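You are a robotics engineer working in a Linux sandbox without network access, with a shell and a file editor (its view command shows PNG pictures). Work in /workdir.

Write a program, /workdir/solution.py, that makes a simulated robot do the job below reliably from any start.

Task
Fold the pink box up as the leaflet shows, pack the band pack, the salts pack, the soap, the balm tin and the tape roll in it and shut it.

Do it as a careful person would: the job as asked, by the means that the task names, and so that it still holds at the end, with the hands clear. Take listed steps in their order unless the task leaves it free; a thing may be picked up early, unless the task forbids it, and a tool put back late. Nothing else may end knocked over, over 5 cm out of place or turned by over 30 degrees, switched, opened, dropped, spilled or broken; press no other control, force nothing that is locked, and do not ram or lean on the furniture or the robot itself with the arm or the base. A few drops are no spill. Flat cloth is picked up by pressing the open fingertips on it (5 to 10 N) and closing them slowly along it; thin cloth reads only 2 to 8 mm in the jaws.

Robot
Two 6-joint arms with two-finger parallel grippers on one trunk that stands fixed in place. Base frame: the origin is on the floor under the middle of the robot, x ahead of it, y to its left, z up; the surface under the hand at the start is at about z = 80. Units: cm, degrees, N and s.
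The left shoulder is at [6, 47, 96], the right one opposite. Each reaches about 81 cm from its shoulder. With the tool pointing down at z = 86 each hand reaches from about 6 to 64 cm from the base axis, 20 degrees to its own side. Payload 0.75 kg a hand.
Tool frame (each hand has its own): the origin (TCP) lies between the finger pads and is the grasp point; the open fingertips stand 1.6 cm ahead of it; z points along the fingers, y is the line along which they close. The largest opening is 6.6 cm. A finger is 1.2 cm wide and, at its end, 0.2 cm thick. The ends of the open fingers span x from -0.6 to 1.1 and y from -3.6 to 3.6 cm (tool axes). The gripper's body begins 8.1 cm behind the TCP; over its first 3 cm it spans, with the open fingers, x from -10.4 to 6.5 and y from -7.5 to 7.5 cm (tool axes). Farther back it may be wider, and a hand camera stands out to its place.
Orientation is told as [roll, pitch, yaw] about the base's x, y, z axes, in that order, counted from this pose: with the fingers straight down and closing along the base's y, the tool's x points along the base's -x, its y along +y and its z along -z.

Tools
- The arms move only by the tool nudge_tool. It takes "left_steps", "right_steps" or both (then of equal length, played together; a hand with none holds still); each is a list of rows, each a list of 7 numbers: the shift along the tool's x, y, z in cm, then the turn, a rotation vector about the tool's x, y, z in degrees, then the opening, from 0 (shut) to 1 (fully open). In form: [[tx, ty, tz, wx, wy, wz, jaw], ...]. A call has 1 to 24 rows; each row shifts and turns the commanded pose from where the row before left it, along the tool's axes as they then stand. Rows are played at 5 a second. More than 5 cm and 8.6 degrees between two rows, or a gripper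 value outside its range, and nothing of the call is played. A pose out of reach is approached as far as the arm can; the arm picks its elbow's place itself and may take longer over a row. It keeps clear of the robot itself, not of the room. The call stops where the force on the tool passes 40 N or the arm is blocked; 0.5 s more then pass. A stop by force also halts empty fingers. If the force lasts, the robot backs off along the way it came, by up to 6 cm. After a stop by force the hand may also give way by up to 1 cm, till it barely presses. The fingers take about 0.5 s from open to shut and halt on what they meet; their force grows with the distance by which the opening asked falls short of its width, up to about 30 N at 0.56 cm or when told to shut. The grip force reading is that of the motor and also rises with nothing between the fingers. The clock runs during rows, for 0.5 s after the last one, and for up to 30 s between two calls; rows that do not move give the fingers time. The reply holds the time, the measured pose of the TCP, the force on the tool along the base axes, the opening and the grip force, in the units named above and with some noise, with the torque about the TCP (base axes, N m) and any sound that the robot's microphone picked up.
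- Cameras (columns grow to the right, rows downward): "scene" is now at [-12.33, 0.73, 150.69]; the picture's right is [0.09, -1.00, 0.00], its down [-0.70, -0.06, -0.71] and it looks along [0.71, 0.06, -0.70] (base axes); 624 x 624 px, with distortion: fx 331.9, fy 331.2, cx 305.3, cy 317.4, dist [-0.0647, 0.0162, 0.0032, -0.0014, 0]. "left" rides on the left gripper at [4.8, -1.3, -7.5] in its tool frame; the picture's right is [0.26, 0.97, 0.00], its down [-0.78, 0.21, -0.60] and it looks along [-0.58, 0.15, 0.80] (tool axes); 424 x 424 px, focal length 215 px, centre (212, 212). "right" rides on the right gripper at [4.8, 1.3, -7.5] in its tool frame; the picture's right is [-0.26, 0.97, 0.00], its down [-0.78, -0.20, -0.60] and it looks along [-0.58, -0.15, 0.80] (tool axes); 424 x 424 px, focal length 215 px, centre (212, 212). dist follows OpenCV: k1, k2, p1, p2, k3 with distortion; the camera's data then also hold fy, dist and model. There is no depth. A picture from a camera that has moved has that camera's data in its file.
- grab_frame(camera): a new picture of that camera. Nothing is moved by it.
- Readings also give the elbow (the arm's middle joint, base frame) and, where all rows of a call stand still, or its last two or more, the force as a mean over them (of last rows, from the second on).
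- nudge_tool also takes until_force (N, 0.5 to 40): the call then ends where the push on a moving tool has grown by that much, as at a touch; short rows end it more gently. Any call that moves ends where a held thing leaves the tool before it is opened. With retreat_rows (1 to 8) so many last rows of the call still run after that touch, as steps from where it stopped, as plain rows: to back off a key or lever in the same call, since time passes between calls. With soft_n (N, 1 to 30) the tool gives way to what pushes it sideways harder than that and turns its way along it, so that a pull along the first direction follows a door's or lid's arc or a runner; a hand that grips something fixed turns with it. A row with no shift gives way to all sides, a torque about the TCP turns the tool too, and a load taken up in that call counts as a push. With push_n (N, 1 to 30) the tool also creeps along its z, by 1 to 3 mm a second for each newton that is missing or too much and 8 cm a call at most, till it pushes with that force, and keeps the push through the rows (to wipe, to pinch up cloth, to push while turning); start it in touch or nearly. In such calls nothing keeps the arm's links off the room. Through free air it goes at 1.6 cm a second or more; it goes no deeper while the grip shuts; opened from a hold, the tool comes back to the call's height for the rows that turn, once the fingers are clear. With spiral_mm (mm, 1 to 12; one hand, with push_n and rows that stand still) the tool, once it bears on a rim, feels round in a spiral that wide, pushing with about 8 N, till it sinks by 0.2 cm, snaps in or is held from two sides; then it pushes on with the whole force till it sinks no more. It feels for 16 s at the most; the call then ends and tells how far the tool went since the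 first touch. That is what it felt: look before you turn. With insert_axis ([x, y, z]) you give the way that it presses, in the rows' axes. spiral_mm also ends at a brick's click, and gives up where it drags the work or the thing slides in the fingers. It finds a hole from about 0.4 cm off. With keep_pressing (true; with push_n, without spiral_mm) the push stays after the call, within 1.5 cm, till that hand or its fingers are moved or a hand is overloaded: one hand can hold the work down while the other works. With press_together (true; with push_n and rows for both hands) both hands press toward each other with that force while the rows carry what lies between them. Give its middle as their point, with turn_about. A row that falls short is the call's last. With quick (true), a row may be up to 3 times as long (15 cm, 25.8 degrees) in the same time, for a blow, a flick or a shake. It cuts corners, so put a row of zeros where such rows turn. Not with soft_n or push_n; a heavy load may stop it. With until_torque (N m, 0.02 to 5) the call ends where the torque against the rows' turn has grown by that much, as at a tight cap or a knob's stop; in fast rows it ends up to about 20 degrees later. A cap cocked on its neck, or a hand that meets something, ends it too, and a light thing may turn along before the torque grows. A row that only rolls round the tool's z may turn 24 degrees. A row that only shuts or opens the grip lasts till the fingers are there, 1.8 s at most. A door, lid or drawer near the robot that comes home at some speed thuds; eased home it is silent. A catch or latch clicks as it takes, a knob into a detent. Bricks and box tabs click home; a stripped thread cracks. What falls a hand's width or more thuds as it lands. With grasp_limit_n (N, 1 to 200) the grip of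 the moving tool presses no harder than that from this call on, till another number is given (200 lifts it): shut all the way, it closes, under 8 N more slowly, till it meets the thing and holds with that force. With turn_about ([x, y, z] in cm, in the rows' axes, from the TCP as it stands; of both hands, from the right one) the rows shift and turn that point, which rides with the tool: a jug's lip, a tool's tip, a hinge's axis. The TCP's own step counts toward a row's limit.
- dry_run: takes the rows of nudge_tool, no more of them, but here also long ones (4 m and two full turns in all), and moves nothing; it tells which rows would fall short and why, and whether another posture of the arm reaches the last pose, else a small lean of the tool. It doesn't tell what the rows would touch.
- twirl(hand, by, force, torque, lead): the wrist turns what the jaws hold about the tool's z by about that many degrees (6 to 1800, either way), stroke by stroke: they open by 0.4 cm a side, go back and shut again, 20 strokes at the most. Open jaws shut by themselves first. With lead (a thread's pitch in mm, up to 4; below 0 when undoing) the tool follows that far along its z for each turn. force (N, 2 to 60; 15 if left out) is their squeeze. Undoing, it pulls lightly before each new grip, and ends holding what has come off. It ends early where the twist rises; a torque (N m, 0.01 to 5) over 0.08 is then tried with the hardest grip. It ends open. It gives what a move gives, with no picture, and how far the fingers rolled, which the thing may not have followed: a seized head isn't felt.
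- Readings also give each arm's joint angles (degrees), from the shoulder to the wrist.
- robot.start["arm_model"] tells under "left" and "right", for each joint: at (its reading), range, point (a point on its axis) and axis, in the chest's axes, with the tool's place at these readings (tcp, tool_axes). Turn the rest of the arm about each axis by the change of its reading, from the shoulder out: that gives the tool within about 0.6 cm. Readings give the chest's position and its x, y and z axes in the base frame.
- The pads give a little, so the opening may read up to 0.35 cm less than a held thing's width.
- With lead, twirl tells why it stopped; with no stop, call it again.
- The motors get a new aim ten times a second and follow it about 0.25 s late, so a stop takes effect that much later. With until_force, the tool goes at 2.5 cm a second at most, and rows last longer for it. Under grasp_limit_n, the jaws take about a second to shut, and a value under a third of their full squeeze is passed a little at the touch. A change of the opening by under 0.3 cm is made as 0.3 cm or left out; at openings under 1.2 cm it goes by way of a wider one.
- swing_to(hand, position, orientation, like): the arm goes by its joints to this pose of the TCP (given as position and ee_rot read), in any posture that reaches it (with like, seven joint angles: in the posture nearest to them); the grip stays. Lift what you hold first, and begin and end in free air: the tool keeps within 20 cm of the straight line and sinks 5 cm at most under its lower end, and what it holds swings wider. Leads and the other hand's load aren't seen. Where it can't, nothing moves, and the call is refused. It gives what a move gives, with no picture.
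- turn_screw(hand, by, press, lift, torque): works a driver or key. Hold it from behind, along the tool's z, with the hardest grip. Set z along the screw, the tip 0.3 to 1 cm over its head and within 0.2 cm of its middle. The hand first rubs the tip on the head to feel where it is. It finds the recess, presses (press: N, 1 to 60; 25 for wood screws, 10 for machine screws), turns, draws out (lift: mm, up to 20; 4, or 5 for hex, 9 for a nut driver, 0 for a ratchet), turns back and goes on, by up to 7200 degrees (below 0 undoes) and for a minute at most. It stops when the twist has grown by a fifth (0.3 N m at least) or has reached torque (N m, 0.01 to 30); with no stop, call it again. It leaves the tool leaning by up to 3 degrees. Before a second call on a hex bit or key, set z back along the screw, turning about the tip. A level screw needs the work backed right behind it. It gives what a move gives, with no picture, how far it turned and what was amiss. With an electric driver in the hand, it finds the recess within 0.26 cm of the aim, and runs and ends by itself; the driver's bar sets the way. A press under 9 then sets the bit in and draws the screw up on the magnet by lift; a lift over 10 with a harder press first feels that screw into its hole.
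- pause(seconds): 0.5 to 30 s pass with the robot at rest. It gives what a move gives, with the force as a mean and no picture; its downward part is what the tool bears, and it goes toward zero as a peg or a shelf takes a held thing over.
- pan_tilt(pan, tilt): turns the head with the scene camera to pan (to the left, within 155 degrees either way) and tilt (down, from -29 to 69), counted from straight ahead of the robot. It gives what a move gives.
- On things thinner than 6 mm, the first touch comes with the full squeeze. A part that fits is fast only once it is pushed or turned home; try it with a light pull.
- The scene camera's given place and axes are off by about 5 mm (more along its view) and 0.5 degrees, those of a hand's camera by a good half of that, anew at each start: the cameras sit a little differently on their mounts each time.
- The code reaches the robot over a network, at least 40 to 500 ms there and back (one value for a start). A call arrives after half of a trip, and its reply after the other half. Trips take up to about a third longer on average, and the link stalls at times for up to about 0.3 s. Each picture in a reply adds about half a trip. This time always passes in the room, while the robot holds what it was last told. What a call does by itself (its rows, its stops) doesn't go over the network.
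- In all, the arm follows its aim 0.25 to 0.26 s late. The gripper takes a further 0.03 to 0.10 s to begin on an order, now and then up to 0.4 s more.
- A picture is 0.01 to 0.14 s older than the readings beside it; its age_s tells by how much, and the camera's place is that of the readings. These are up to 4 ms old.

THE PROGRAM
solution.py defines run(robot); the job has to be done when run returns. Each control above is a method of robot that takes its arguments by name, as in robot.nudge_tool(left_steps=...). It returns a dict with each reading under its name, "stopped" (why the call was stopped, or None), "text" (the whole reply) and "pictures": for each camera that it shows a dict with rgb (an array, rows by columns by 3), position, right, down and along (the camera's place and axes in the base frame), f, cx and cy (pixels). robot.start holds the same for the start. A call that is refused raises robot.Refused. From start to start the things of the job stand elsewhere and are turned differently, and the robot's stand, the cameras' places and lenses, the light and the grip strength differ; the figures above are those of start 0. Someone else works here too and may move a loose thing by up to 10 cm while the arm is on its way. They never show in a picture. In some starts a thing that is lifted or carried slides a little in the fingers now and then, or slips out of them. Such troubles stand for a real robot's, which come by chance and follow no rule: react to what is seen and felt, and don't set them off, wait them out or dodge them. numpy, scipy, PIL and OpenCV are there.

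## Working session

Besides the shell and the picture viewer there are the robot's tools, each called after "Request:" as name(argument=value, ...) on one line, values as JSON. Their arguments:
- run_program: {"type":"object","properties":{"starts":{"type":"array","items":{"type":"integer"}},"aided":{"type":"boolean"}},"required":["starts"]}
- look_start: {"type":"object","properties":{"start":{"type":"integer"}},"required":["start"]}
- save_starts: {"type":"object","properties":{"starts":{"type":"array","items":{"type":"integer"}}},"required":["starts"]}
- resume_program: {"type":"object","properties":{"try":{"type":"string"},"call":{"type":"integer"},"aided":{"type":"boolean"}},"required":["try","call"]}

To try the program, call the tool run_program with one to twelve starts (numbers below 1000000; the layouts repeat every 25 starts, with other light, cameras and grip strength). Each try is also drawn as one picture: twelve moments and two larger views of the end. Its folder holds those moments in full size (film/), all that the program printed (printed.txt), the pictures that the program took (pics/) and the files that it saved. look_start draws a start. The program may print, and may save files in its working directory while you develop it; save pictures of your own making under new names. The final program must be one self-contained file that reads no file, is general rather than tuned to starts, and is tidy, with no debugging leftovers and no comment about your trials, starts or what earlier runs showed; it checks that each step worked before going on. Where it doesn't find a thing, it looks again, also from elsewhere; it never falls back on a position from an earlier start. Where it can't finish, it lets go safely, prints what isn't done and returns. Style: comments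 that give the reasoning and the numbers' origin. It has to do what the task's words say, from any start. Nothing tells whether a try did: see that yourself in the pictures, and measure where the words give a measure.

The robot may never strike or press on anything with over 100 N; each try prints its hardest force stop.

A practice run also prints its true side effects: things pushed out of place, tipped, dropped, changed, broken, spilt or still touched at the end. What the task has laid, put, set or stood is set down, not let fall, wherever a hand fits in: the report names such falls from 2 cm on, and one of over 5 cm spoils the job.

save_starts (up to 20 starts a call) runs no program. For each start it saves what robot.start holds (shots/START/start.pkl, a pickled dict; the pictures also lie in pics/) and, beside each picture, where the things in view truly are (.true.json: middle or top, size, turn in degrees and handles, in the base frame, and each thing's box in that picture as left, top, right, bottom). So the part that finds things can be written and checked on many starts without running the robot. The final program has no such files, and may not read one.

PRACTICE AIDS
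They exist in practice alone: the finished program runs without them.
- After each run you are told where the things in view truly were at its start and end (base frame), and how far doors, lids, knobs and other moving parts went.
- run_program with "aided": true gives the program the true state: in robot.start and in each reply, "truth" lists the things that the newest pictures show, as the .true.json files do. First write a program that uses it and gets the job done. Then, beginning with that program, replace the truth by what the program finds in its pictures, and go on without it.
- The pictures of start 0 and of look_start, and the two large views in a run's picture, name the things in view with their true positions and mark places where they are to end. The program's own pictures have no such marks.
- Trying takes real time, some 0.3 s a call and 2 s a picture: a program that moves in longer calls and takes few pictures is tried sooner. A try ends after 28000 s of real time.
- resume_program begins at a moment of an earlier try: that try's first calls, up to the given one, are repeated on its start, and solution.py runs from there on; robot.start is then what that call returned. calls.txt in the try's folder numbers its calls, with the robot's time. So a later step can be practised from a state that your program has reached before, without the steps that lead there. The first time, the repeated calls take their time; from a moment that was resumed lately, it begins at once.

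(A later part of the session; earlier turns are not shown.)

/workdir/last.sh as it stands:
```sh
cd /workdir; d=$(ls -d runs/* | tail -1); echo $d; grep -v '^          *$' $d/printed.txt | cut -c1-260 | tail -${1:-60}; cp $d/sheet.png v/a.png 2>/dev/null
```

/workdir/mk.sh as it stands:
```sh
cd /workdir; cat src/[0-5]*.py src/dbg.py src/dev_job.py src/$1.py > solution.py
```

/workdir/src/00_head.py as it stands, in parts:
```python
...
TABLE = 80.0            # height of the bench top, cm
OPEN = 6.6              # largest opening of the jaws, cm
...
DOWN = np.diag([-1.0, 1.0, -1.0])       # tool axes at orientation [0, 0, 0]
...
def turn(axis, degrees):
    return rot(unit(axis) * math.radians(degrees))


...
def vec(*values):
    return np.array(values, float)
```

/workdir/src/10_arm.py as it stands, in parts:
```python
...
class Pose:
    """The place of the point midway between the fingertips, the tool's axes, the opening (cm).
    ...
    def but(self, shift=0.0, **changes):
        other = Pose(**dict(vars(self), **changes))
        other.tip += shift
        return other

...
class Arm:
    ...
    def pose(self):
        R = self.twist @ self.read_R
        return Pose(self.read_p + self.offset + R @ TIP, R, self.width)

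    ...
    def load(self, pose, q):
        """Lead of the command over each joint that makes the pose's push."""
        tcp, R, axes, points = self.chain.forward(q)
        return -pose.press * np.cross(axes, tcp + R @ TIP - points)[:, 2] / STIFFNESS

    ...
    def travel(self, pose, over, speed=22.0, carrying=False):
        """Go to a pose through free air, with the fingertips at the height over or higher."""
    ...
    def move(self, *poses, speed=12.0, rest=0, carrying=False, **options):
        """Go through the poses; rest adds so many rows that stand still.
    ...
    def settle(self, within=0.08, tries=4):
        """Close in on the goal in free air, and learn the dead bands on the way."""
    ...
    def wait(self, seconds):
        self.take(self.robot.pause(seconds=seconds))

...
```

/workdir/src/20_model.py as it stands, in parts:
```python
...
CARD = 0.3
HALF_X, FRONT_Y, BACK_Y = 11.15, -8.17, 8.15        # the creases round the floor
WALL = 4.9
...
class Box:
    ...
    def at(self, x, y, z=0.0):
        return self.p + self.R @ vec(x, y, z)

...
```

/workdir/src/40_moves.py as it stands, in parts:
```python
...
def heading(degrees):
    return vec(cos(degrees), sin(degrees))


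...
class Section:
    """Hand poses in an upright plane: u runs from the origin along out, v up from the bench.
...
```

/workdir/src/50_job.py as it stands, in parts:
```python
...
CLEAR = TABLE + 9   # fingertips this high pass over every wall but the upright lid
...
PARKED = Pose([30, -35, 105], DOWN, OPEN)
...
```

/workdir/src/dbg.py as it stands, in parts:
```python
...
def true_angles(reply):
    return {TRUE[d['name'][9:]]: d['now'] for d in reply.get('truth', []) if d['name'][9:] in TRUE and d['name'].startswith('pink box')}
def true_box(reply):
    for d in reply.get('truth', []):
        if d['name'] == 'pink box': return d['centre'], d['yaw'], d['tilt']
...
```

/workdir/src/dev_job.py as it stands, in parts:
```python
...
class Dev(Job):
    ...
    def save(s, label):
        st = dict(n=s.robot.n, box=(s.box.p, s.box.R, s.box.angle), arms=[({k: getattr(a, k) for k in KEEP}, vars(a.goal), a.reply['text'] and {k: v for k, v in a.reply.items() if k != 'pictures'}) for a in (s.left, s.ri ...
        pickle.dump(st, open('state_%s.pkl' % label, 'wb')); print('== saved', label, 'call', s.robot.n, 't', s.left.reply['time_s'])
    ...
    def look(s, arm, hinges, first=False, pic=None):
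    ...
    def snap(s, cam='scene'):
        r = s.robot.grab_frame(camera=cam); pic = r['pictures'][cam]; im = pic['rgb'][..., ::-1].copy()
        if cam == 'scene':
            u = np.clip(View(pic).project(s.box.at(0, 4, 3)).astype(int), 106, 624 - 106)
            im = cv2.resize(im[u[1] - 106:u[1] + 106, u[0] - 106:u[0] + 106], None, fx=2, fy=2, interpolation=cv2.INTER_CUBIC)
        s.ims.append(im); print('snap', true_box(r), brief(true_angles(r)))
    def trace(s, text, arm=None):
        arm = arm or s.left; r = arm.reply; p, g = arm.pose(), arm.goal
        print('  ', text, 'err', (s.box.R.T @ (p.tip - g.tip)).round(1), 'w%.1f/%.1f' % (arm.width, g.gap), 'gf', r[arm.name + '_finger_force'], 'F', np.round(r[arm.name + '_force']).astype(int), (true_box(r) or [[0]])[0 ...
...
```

```bash
sh /workdir/last.sh | tr -d "'"
```

```text
runs/049_start16
look 657 q0.60 28 tw [-2.1  0.4  3.8] box [39.8 23.3] -2.0 ([39.8, 23.3], -2.0) 
near ([39.8, 23.3, 80.2], -2.0, 0) {lid: 37.4, flap: 100.3, wing-: 103.1, wing+: 96.5} [ 6.  5. -4.] err [0.4 0.1 0.4]
snap ([39.8, 23.3, 80.2], -2.0, 0) flap=100 front=90 top=95 inner=84 lid=37 wing-=103 side-=91 wing+=96 side+=90
behind ([39.8, 23.3, 80.2], -2.0, 0) {lid: 41.4, flap: 100.3, wing-: 103.1, wing+: 96.5} [ 6.  5. -5.] err [0.4 0.1 0.2]
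snap ([39.8, 23.3, 80.2], -2.0, 0) flap=100 front=90 top=95 inner=84 lid=42 wing-=103 side-=91 wing+=96 side+=90
push 8 48 ([39.8, 23.3, 80.2], -2.0, 0) {lid: 51.7, flap: 100.3, wing-: 103.1, wing+: 96.5} [ 8.  4. -6.] err [0.3 0.1 0.2]
snap ([39.8, 23.3, 80.2], -2.0, 0) flap=100 front=90 top=95 lid=52 wing-=103 side-=91 wing+=96 side+=90 back=4
snap ([39.8, 23.3, 80.2], -2.0, 0) flap=100 front=90 top=95 lid=52 wing-=103 side-=91 wing+=96 side+=90 back=4
push 20 54 ([39.8, 23.3, 80.2], -1.0, 0) {back: 8.1, lid: 65.9, flap: 100.3, wing-: 103.1, wing+: 96.5} [10.  3. -3.] err [ 0.1  0.3 -0. ]
snap ([39.8, 23.3, 80.2], -1.0, 0) flap=100 front=90 top=95 inner=84 frontE-=90 lid=66 wing-=103 side-=91 wing+=96
snap ([39.8, 23.3, 80.2], -1.0, 0) flap=100 front=90 top=95 inner=84 frontE-=90 lid=66 wing-=103 side-=91 wing+=96
push 35 59 ([39.8, 23.4, 80.2], -1.0, 0) {lid: 84.5, flap: 100.3, wing-: 103.1, wing+: 96.5} [ 1.  1. -5.] err [-0.1  0.3 -0.1]
snap ([39.8, 23.4, 80.2], -1.0, 0) front=90 top=95 inner=84 flap=100 frontE-=90 lid=84 side-=91 wing-=103 wing+=96
snap ([39.8, 23.4, 80.2], -1.0, 0) front=90 top=95 inner=84 flap=100 frontE-=90 lid=85 side-=91 wing-=103 wing+=96
push 50 64 ([39.8, 23.4, 80.2], -1.0, 0) {lid: 93.5, flap: 100.3, wing-: 104.2, wing+: 100.7} [-7.  6. -2.] err [ 0.2  0.5 -0.2]
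snap ([39.8, 23.4, 80.2], -1.0, 0) front=90 top=95 inner=84 flap=100 lid=94 wing-=104 side-=91 wing+=101 backE-=125
snap ([39.8, 23.4, 80.2], -1.0, 0) front=90 top=95 inner=84 flap=100 lid=94 wing-=104 side-=91 backE-=126 side+=90
```

View /workdir/v/a.png

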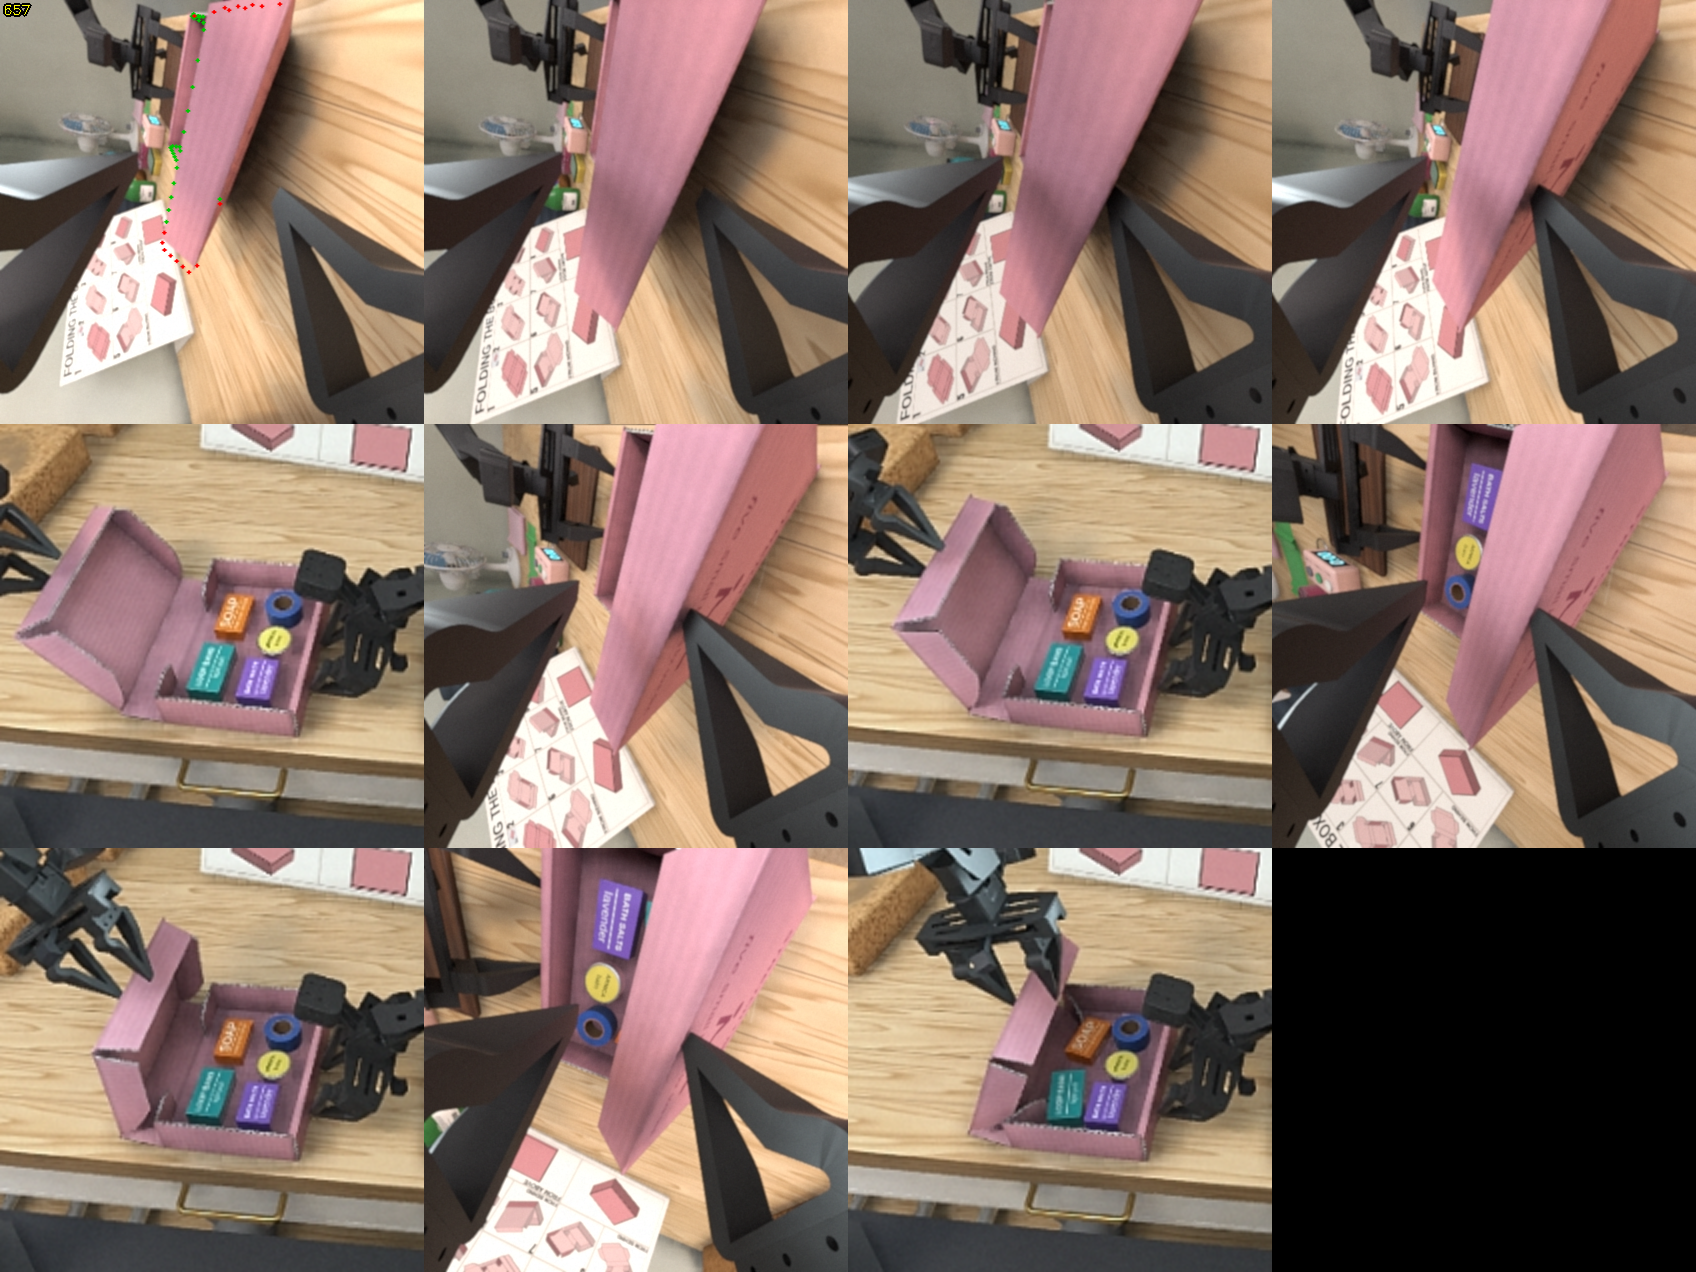

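```bash
cd /workdir && cat > src/x10.py <<'E'
def script(J):
    J.load('045_start16', 'packed')
    L, R = J.left, J.right
    def ang(t):
        a = true_angles(J.robot.last); print(t, true_box(J.robot.last), {k: a.get(k) for k in ('back', 'lid', 'flap', 'wing-', 'wing+', 'back ear-', 'back ear+') if k in a})
    PX = -3.0
    def sec(): return Section(J.box.at(PX, BACK_Y), J.box.R @ Y, -1)
    def corner(b, l): return vec(0, CARD / 2) + WALL * heading(b) + 15.29 * heading(b + l)
    def hold(b, l, gap=0.0, f=100):
        tilt = min(b + l + f - 90, 68)
        uv = corner(b, l) + 2.0 * heading(tilt + 90) - gap / 2 * heading(tilt)
        return sec().pose(*uv, tilt, gap)
    def stop(y, z): return Pose(J.box.at(PX, FRONT_Y + y, z), J.box.R @ turn(Z, 90) @ turn(Y, -40) @ DOWN, OPEN)
    L.travel(sec().pose(12, 15, 0, OPEN), CLEAR)
    R.travel(stop(-5, 9), CLEAR); J.look(R, [])
    R.move(stop(-1.8, 2.8)); R.settle(0.2, 2); R.move(stop(-0.3, 2.8), speed=3); J.trace('stop', R)
    J.look(L, ['flap'])
    L.move(hold(0, 0, 4).but(4 * Z)); L.settle(0.2, 2)
    L.move(hold(0, 0, 4)); L.move(hold(0, 0), rest=3, grasp_limit_n=12); ang('gripped'); J.save('gripped')
    path = ((4, 8), (5, 20), (7, 30), (18, 30), (29, 29), (40, 28), (52, 27))
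    for bl in path:
        L.move(hold(*bl), speed=6); ang('lift %d %d' % bl)
    J.snap(); L.wait(8)
    L.move(hold(45, 20), hold(35, 14), hold(30, 8), speed=8); ang('back'); L.move(hold(29, 7, 4))
    L.move(L.goal.but(-5 * L.goal.R[:, 2])); ang('free'); J.snap()
    L.travel(sec().pose(12, 24, 0, OPEN), TABLE + 20); J.look(L, ['back', 'lid', 'flap']); J.save('raised')
    b0, l0 = J.box.angle['back'], J.box.angle['lid']
    def notch(b, l, tilt, gap=OPEN, d=3.5, off=0.0, press=0.0):
        uv = corner(b, l) - (d - CARD / 2) * heading(b + l) + (CARD / 2 + off) * heading(b + l - 90)
        return sec().pose(*(uv - gap * heading(tilt)), tilt, gap, press)
    L.travel(notch(b0, l0, -70, OPEN, -4, 2.5), TABLE + 20)
    L.move(notch(b0, l0, -70, off=1.2), speed=8); ang('behind')
    for b, l in ((45, 12), (58, 20), (68, 30), (76, 40), (82, 50), (86, 60), (88, 68), (89, 74)):
        L.move(notch(b, l, min(10, max(-70, b + l - 135))), speed=8); J.snap(); ang('push %.0f %.0f' % (b, l))
        if b == 82:
            R.move(stop(-4, 4)); R.travel(PARKED, TABLE + 6); J.save('half')
    for l in (80, 85, 90):
        L.move(notch(90, l, 5), speed=3, rest=2); ang('down %.0f' % l)
    L.move(notch(90, 90, 5, press=8), rest=3); ang('pressed'); J.snap()
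    L.move(notch(90, 85, 5), notch(90, 70, 5), speed=4); ang('off')
    L.move(L.goal.but(10 * Z)); L.wait(5); J.snap(); J.snap('left')
E
sh mk.sh x10
```

```text
(no output)
```

Request:
resume_program(try="runs/045_start16", call=628, aided=true)

```text
start 16: the program ran to its end; ended at 1219 s after 29 calls; force stops 1, the hardest at 56 N; side effects: none; picture: runs/050_start16/film.png
truly, at the start (base frame, cm): pink box middle [49.6, 24.3, 80.1], turned -3.0 degrees; band pack middle [48.5, -4.4, 81.5], turned -87.0 degrees; pink box inside top [49.6, 24.5, 80.3], turned -3.0 degrees; salts pack middle [41.1, -4.2, 81.6], turned -94.0 degrees; soap middle [33.8, -4.3, 81.3], turned -88.0 degrees; balm tin middle [45.0, -14.2, 81.3], turned -90.0 degrees; tape roll middle [36.5, -14.2, 81.6], turned -90.0 degrees; dark goods tray middle [41.0, -9.0, 80.5], turned -90.0 degrees; add key middle [58.1, -10.5, 85.9], slid to -0.0 (shut 0.0, open 0.2); start key middle [58.1, -14.5, 85.9], slid to -0.0 (shut 0.0, open 0.2); pink box left front ear middle [35.4, 14.3, 80.1], turned to -0.0 degrees (shut 90.0, open 0.0); pink box left side middle [36.0, 25.0, 80.1], turned to 0.0 degrees (shut 90.0, open 0.0); clear key middle [58.1, -18.5, 85.9], slid to -0.0 (shut 0.0, open 0.2); hold timer middle [57.5, -14.5, 82.9], turned -90.0 degrees; pink box left back ear middle [36.6, 35.6, 80.1], turned to 0.0 degrees (shut 90.0, open 0.0); strap ring middle [54.7, -24.5, 80.2], turned 0.0 degrees
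truly, at the end (base frame, cm): pink box middle [39.8, 23.1, 80.2], turned -1.0 degrees; band pack middle [35.5, 26.9, 81.4], turned -2.0 degrees; pink box inside top [39.8, 23.3, 80.3], turned -1.0 degrees; salts pack middle [34.4, 20.9, 81.5], turned 0.0 degrees; soap middle [44.5, 26.4, 81.3], turned -1.0 degrees; balm tin middle [40.6, 20.3, 81.3], turned -7.0 degrees; tape roll middle [46.1, 20.3, 81.6], turned -18.0 degrees; pink box front wall middle [39.6, 15.0, 82.6], turned to 89.5 degrees (shut 90.0, open 0.0); pink box wall top middle [39.6, 15.3, 85.0], turned to 94.9 degrees (shut 90.0, open 0.0); pink box lid flap middle [40.4, 48.1, 89.8], turned to 93.0 degrees (shut 90.0, open 0.0); pink box left side middle [28.7, 23.4, 82.6], turned to 91.3 degrees (shut 90.0, open 0.0); pink box lid middle [40.3, 42.7, 84.1], turned to 31.4 degrees (shut 90.0, open 0.0); pink box left lid wing middle [30.0, 42.3, 85.9], turned to 103.1 degrees (shut 90.0, open 0.0); pink box right side middle [51.0, 22.9, 82.6], turned to 89.8 degrees (shut 90.0, open 0.0); pink box left back ear middle [31.7, 31.4, 82.5], turned to 85.6 degrees (shut 90.0, open 0.0); pink box right lid wing middle [50.8, 41.8, 85.9], turned to 96.5 degrees (shut 90.0, open 0.0)
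truly, parts that move: add key slides from 0 (shut) to 2 (open) mm: -0 at the start, -0 to -0 on the way, -0 at the end; start key slides from 0 (shut) to 2 (open) mm: -0 at the start, -0 to -0 on the way, -0 at the end; pink box left front ear turns from 90 (shut) to 0 (open) degrees: -0 at the start, -0 to -0 on the way, -0 at the end; pink box left side turns from 90 (shut) to 0 (open) degrees: 0 at the start, 0 to 91.3 on the way, 91.3 at the end; clear key slides from 0 (shut) to 2 (open) mm: -0 at the start, -0 to -0 on the way, -0 at the end; pink box left back ear turns from 90 (shut) to 0 (open) degrees: 0 at the start, 0 to 85.6 on the way, 85.6 at the end; pink box right side turns from 90 (shut) to 0 (open) degrees: 89.7 at the start, 89.7 to 89.8 on the way, 89.8 at the end; pink box wall top turns from 90 (shut) to 0 (open) degrees: 94.9 at the start, 94.9 to 94.9 on the way, 94.9 at the end
```

```bash
sh /workdir/last.sh | tr -d "'" | grep -v ^snap
```

```text
runs/050_start16
look 631 q0.75 87 tw [-2.4 -1.1  1.7] box [40.1 22.1] -1.8 ([40.1, 22.1], -2.0) 
   stop err [ 0.2  0.1 -0.4] w6.6/6.6 gf 0.1 F [ -8 -15   2] [40.1, 22.7] 
look 636 q0.92 77 tw [-2.7  0.   4.2] box [40.1 22.7] -2.0 ([40.1, 22.7], -2.0) flap=100
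gripped ([40.1, 22.7, 80.2], -2.0, 0) {back: 0.0, lid: -0.0, flap: 99.8, wing-: 103.1, wing+: 96.5}
== saved gripped call 641 t 1187.4
lift 4 8 ([40.1, 22.8, 80.2], -2.0, 0) {back: 5.5, lid: 4.9, flap: 102.2, wing-: 103.1, wing+: 96.5}
lift 5 20 ([40.0, 22.8, 80.2], -2.0, 0) {back: 10.5, lid: 10.6, flap: 105.2, wing-: 103.1, wing+: 96.5}
lift 7 30 ([40.0, 22.8, 80.2], -1.0, 0) {back: 14.1, lid: 17.7, flap: 107.5, wing-: 103.1, wing+: 96.5}
lift 18 30 ([40.0, 22.8, 80.2], -1.0, 0) {back: 14.3, lid: 31.6, flap: 103.8, wing-: 103.1, wing+: 96.5}
lift 29 29 ([40.0, 22.8, 80.2], -1.0, 1) {back: 14.9, lid: 42.4, flap: 101.1, wing-: 103.1, wing+: 96.5}
lift 40 28 ([39.9, 22.9, 80.4], -1.0, 2) {lid: 54.1, flap: 88.2, wing-: 103.1, wing+: 96.5, back ear-: 85.6}
lift 52 27 ([39.9, 22.9, 80.7], -1.0, 4) {lid: 65.3, flap: 75.4, wing-: 103.1, wing+: 96.5, back ear-: 85.6}
back ([39.8, 23.1, 80.2], -1.0, 0) {back: 4.1, lid: 40.5, flap: 93.0, wing-: 103.1, wing+: 96.5}
free ([39.8, 23.1, 80.2], -1.0, 0) {lid: 31.4, flap: 93.0, wing-: 103.1, wing+: 96.5, back ear-: 85.6}
look 656 q0.52 54 tw [-2.7 -0.6  3.5] box [39.8 23.1] -0.8 ([39.8, 23.1], -1.0) back=0 lid=0 flap=93
== saved raised call 656 t 1213.7
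   STOP 657 stopped in row 20 (left hand): the force on the tool passed its limit at 56 N (the readings are from after the
Traceback (most recent call last):
  File "solution.py", line 1410, in run
    try: script(J)
         ~~~~~~^^^
  File "solution.py", line 1444, in script
    L.travel(notch(b0, l0, -70, OPEN, -4, 2.5), TABLE + 20)
    ~~~~~~~~^^^^^^^^^^^^^^^^^^^^^^^^^^^^^^^^^^^^^^^^^^^^^^^
  File "solution.py", line 266, in travel
    raise Trouble("the %s arm was stopped on its way" % self.name)
<run_path>.Trouble: the left arm was stopped on its way
```

View /workdir/v/a.png

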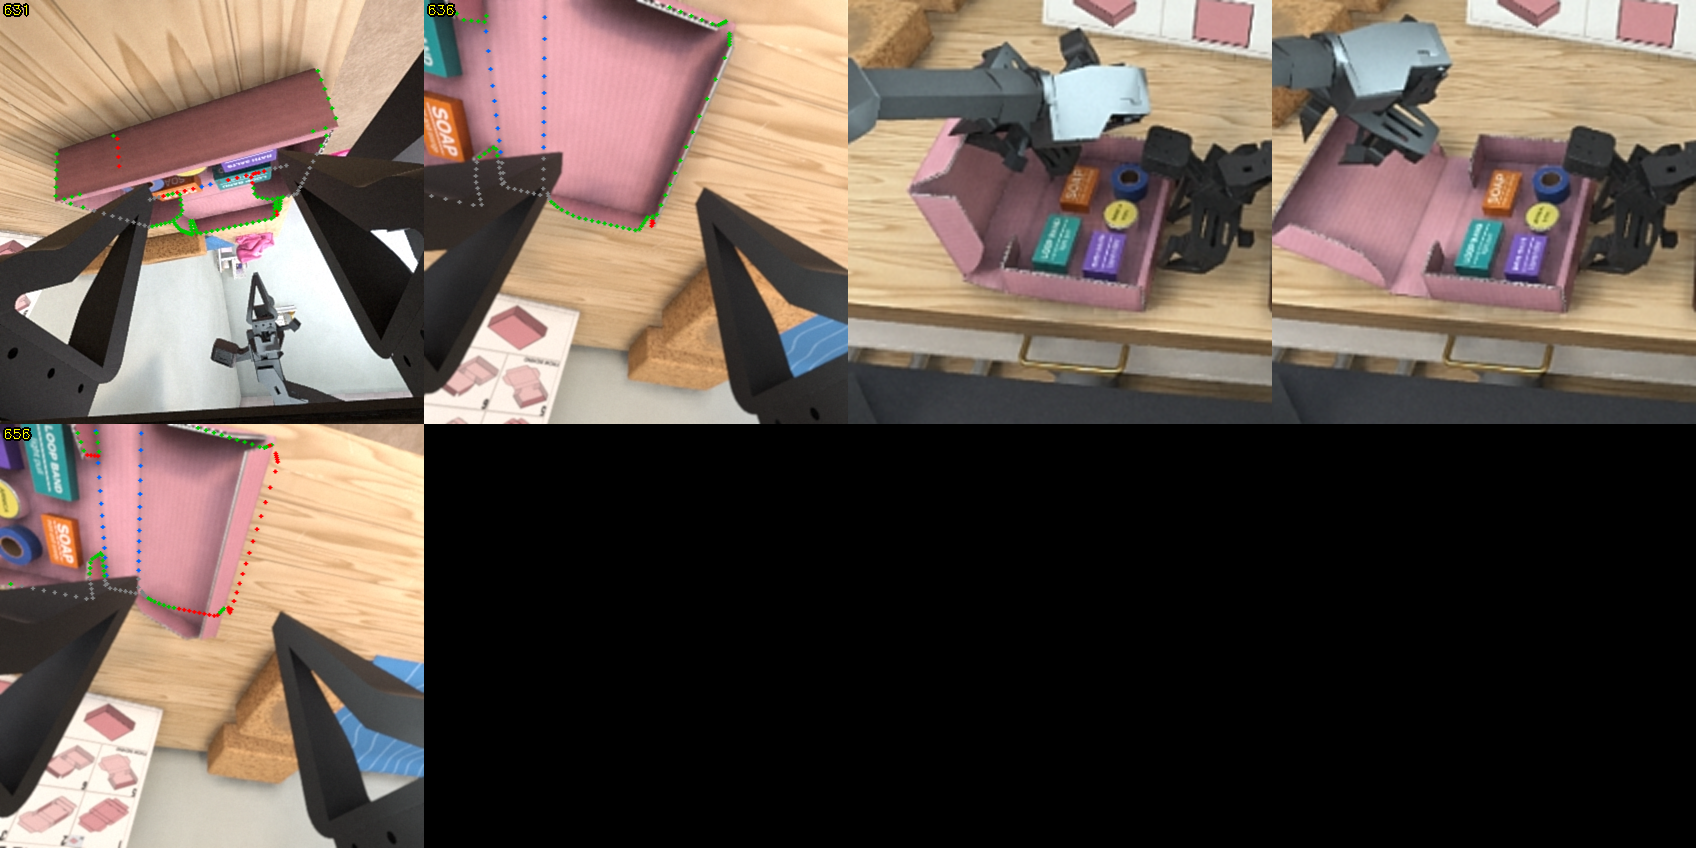

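```bash
cd /workdir
python3 - <<'E'
s=open('src/x10.py').read()
s=s.replace("J.load('045_start16', 'packed')","J.load('050_start16', 'gripped')")
a=s.index("    L.travel(sec().pose(12, 15"); b=s.index("    path = ")
s=s[:a]+s[b:]
s=s.replace("tilt = min(b + l + f - 90, 68)","tilt = min(max(10, b + l - 5), 68)")
s=s.replace("path = ((4, 8), (5, 20), (7, 30), (18, 30), (29, 29), (40, 28), (52, 27))","path = ((6, 6), (12, 10), (20, 10), (30, 10), (40, 10), (50, 10), (60, 10), (70, 10))")
s=s.replace("L.move(hold(45, 20), hold(35, 14), hold(30, 8), speed=8); ang('back'); L.move(hold(29, 7, 4))","L.move(hold(58, 6), hold(48, 3), hold(40, 0), speed=8); ang('back'); L.move(hold(39, 0, 4))")
s=s.replace("J.look(L, ['back', 'lid', 'flap']); J.save('raised')","J.box.angle.update(true_angles(J.robot.last)); J.look(L, ['back', 'lid', 'flap']); J.save('raised')\n    if J.box.angle['back'] < 25: return")
s=s.replace("ang('free'); J.snap()","ang('free'); J.snap(); J.box.angle.update(true_angles(J.robot.last))")
s=s.replace("((45, 12), (58, 20), (68, 30), (76, 40), (82, 50)","((55, 5), (70, 10), (80, 20), (81, 35), (82, 50)")
open('src/x10.py','w').write(s)
E
sh mk.sh x10
```

```text
(no output)
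```

Request:
resume_program(try="runs/050_start16", call=641, aided=true)

```text
start 16: the program ran to its end; ended at 1215 s after 16 calls; force stops 0; side effects: kit box front is still touched; picture: runs/051_start16/film.png
truly, at the start (base frame, cm): pink box middle [49.6, 24.3, 80.1], turned -3.0 degrees; band pack middle [48.5, -4.4, 81.5], turned -87.0 degrees; pink box inside top [49.6, 24.5, 80.3], turned -3.0 degrees; salts pack middle [41.1, -4.2, 81.6], turned -94.0 degrees; soap middle [33.8, -4.3, 81.3], turned -88.0 degrees; balm tin middle [45.0, -14.2, 81.3], turned -90.0 degrees; tape roll middle [36.5, -14.2, 81.6], turned -90.0 degrees; dark goods tray middle [41.0, -9.0, 80.5], turned -90.0 degrees; add key middle [58.1, -10.5, 85.9], slid to -0.0 (shut 0.0, open 0.2); start key middle [58.1, -14.5, 85.9], slid to -0.0 (shut 0.0, open 0.2); pink box left front ear middle [35.4, 14.3, 80.1], turned to -0.0 degrees (shut 90.0, open 0.0); pink box left side middle [36.0, 25.0, 80.1], turned to 0.0 degrees (shut 90.0, open 0.0); clear key middle [58.1, -18.5, 85.9], slid to -0.0 (shut 0.0, open 0.2); hold timer middle [57.5, -14.5, 82.9], turned -90.0 degrees; pink box left back ear middle [36.6, 35.6, 80.1], turned to 0.0 degrees (shut 90.0, open 0.0); strap ring middle [54.7, -24.5, 80.2], turned 0.0 degrees
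truly, at the end (base frame, cm): pink box middle [40.0, 22.8, 80.2], turned -2.0 degrees; band pack middle [35.7, 26.6, 81.4], turned -2.0 degrees; pink box inside top [40.0, 22.9, 80.3], turned -2.0 degrees; salts pack middle [34.5, 20.6, 81.5], turned -1.0 degrees; soap middle [44.6, 26.0, 81.3], turned -1.0 degrees; balm tin middle [40.7, 19.9, 81.3], turned -7.0 degrees; tape roll middle [46.2, 19.9, 81.6], turned -18.0 degrees; pink box front wall middle [39.7, 14.6, 82.6], turned to 89.5 degrees (shut 90.0, open 0.0); pink box wall top middle [39.7, 14.9, 85.0], turned to 94.9 degrees (shut 90.0, open 0.0); pink box left side middle [28.9, 23.1, 82.6], turned to 90.9 degrees (shut 90.0, open 0.0); pink box lid flap middle [40.8, 47.1, 92.5], turned to 83.8 degrees (shut 90.0, open 0.0); pink box right side middle [51.1, 22.4, 82.6], turned to 89.8 degrees (shut 90.0, open 0.0); pink box left back ear middle [31.9, 30.9, 82.6], turned to 88.1 degrees (shut 90.0, open 0.0); pink box lid middle [40.6, 41.7, 86.5], turned to 9.7 degrees (shut 90.0, open 0.0); pink box left lid wing middle [30.3, 41.3, 88.2], turned to 103.1 degrees (shut 90.0, open 0.0); pink box back wall middle [40.3, 33.2, 81.2], turned to 24.3 degrees (shut 90.0, open 0.0)
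truly, parts that move: add key slides from 0 (shut) to 2 (open) mm: -0 at the start, -0 to -0 on the way, -0 at the end; start key slides from 0 (shut) to 2 (open) mm: -0 at the start, -0 to -0 on the way, -0 at the end; pink box left front ear turns from 90 (shut) to 0 (open) degrees: -0 at the start, -0 to -0 on the way, -0 at the end; pink box left side turns from 90 (shut) to 0 (open) degrees: 0 at the start, 0 to 91.3 on the way, 90.9 at the end; clear key slides from 0 (shut) to 2 (open) mm: -0 at the start, -0 to -0 on the way, -0 at the end; pink box left back ear turns from 90 (shut) to 0 (open) degrees: 0 at the start, 0 to 88.1 on the way, 88.1 at the end; pink box right side turns from 90 (shut) to 0 (open) degrees: 89.7 at the start, 89.7 to 89.8 on the way, 89.8 at the end; pink box wall top turns from 90 (shut) to 0 (open) degrees: 94.9 at the start, 94.9 to 94.9 on the way, 94.9 at the end
```

```bash
sh /workdir/last.sh | tr -d "'" | grep -v ^snap
```

```text
runs/051_start16
lift 6 6 ([40.1, 22.7, 80.2], -2.0, 0) {lid: 5.6, flap: 89.7, wing-: 103.1, wing+: 96.5}
lift 12 10 ([40.1, 22.7, 80.2], -2.0, 0) {lid: 9.7, flap: 87.3, wing-: 103.1, wing+: 96.5}
lift 20 10 ([40.1, 22.8, 80.2], -2.0, 0) {lid: 13.4, flap: 87.2, wing-: 103.1, wing+: 96.5}
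lift 30 10 ([40.0, 22.7, 80.2], -2.0, 0) {lid: 14.3, flap: 87.2, wing-: 103.1, wing+: 96.5}
lift 40 10 ([40.0, 22.7, 80.2], -2.0, 0) {lid: 14.8, flap: 88.1, wing-: 103.1, wing+: 96.5}
lift 50 10 ([40.0, 22.7, 80.2], -2.0, 0) {lid: 15.1, flap: 89.2, wing-: 103.1, wing+: 96.5}
lift 60 10 ([40.0, 22.7, 80.2], -2.0, 0) {lid: 17.5, flap: 89.3, wing-: 103.1, wing+: 96.5}
lift 70 10 ([40.1, 22.7, 80.2], -2.0, 0) {lid: 24.7, flap: 80.8, wing-: 103.1, wing+: 96.5}
back ([40.0, 22.7, 80.2], -2.0, 0) {lid: 13.7, flap: 83.8, wing-: 103.1, wing+: 96.5}
free ([40.0, 22.8, 80.2], -2.0, 0) {lid: 9.7, flap: 83.8, wing-: 103.1, wing+: 96.5}
look 657 q0.81 72 tw [-2.9 -0.1  3.8] box [40.  22.8] -1.9 ([40.0, 22.8], -2.0) back=24 lid=10 flap=84
== saved raised call 657 t 1214.6
```

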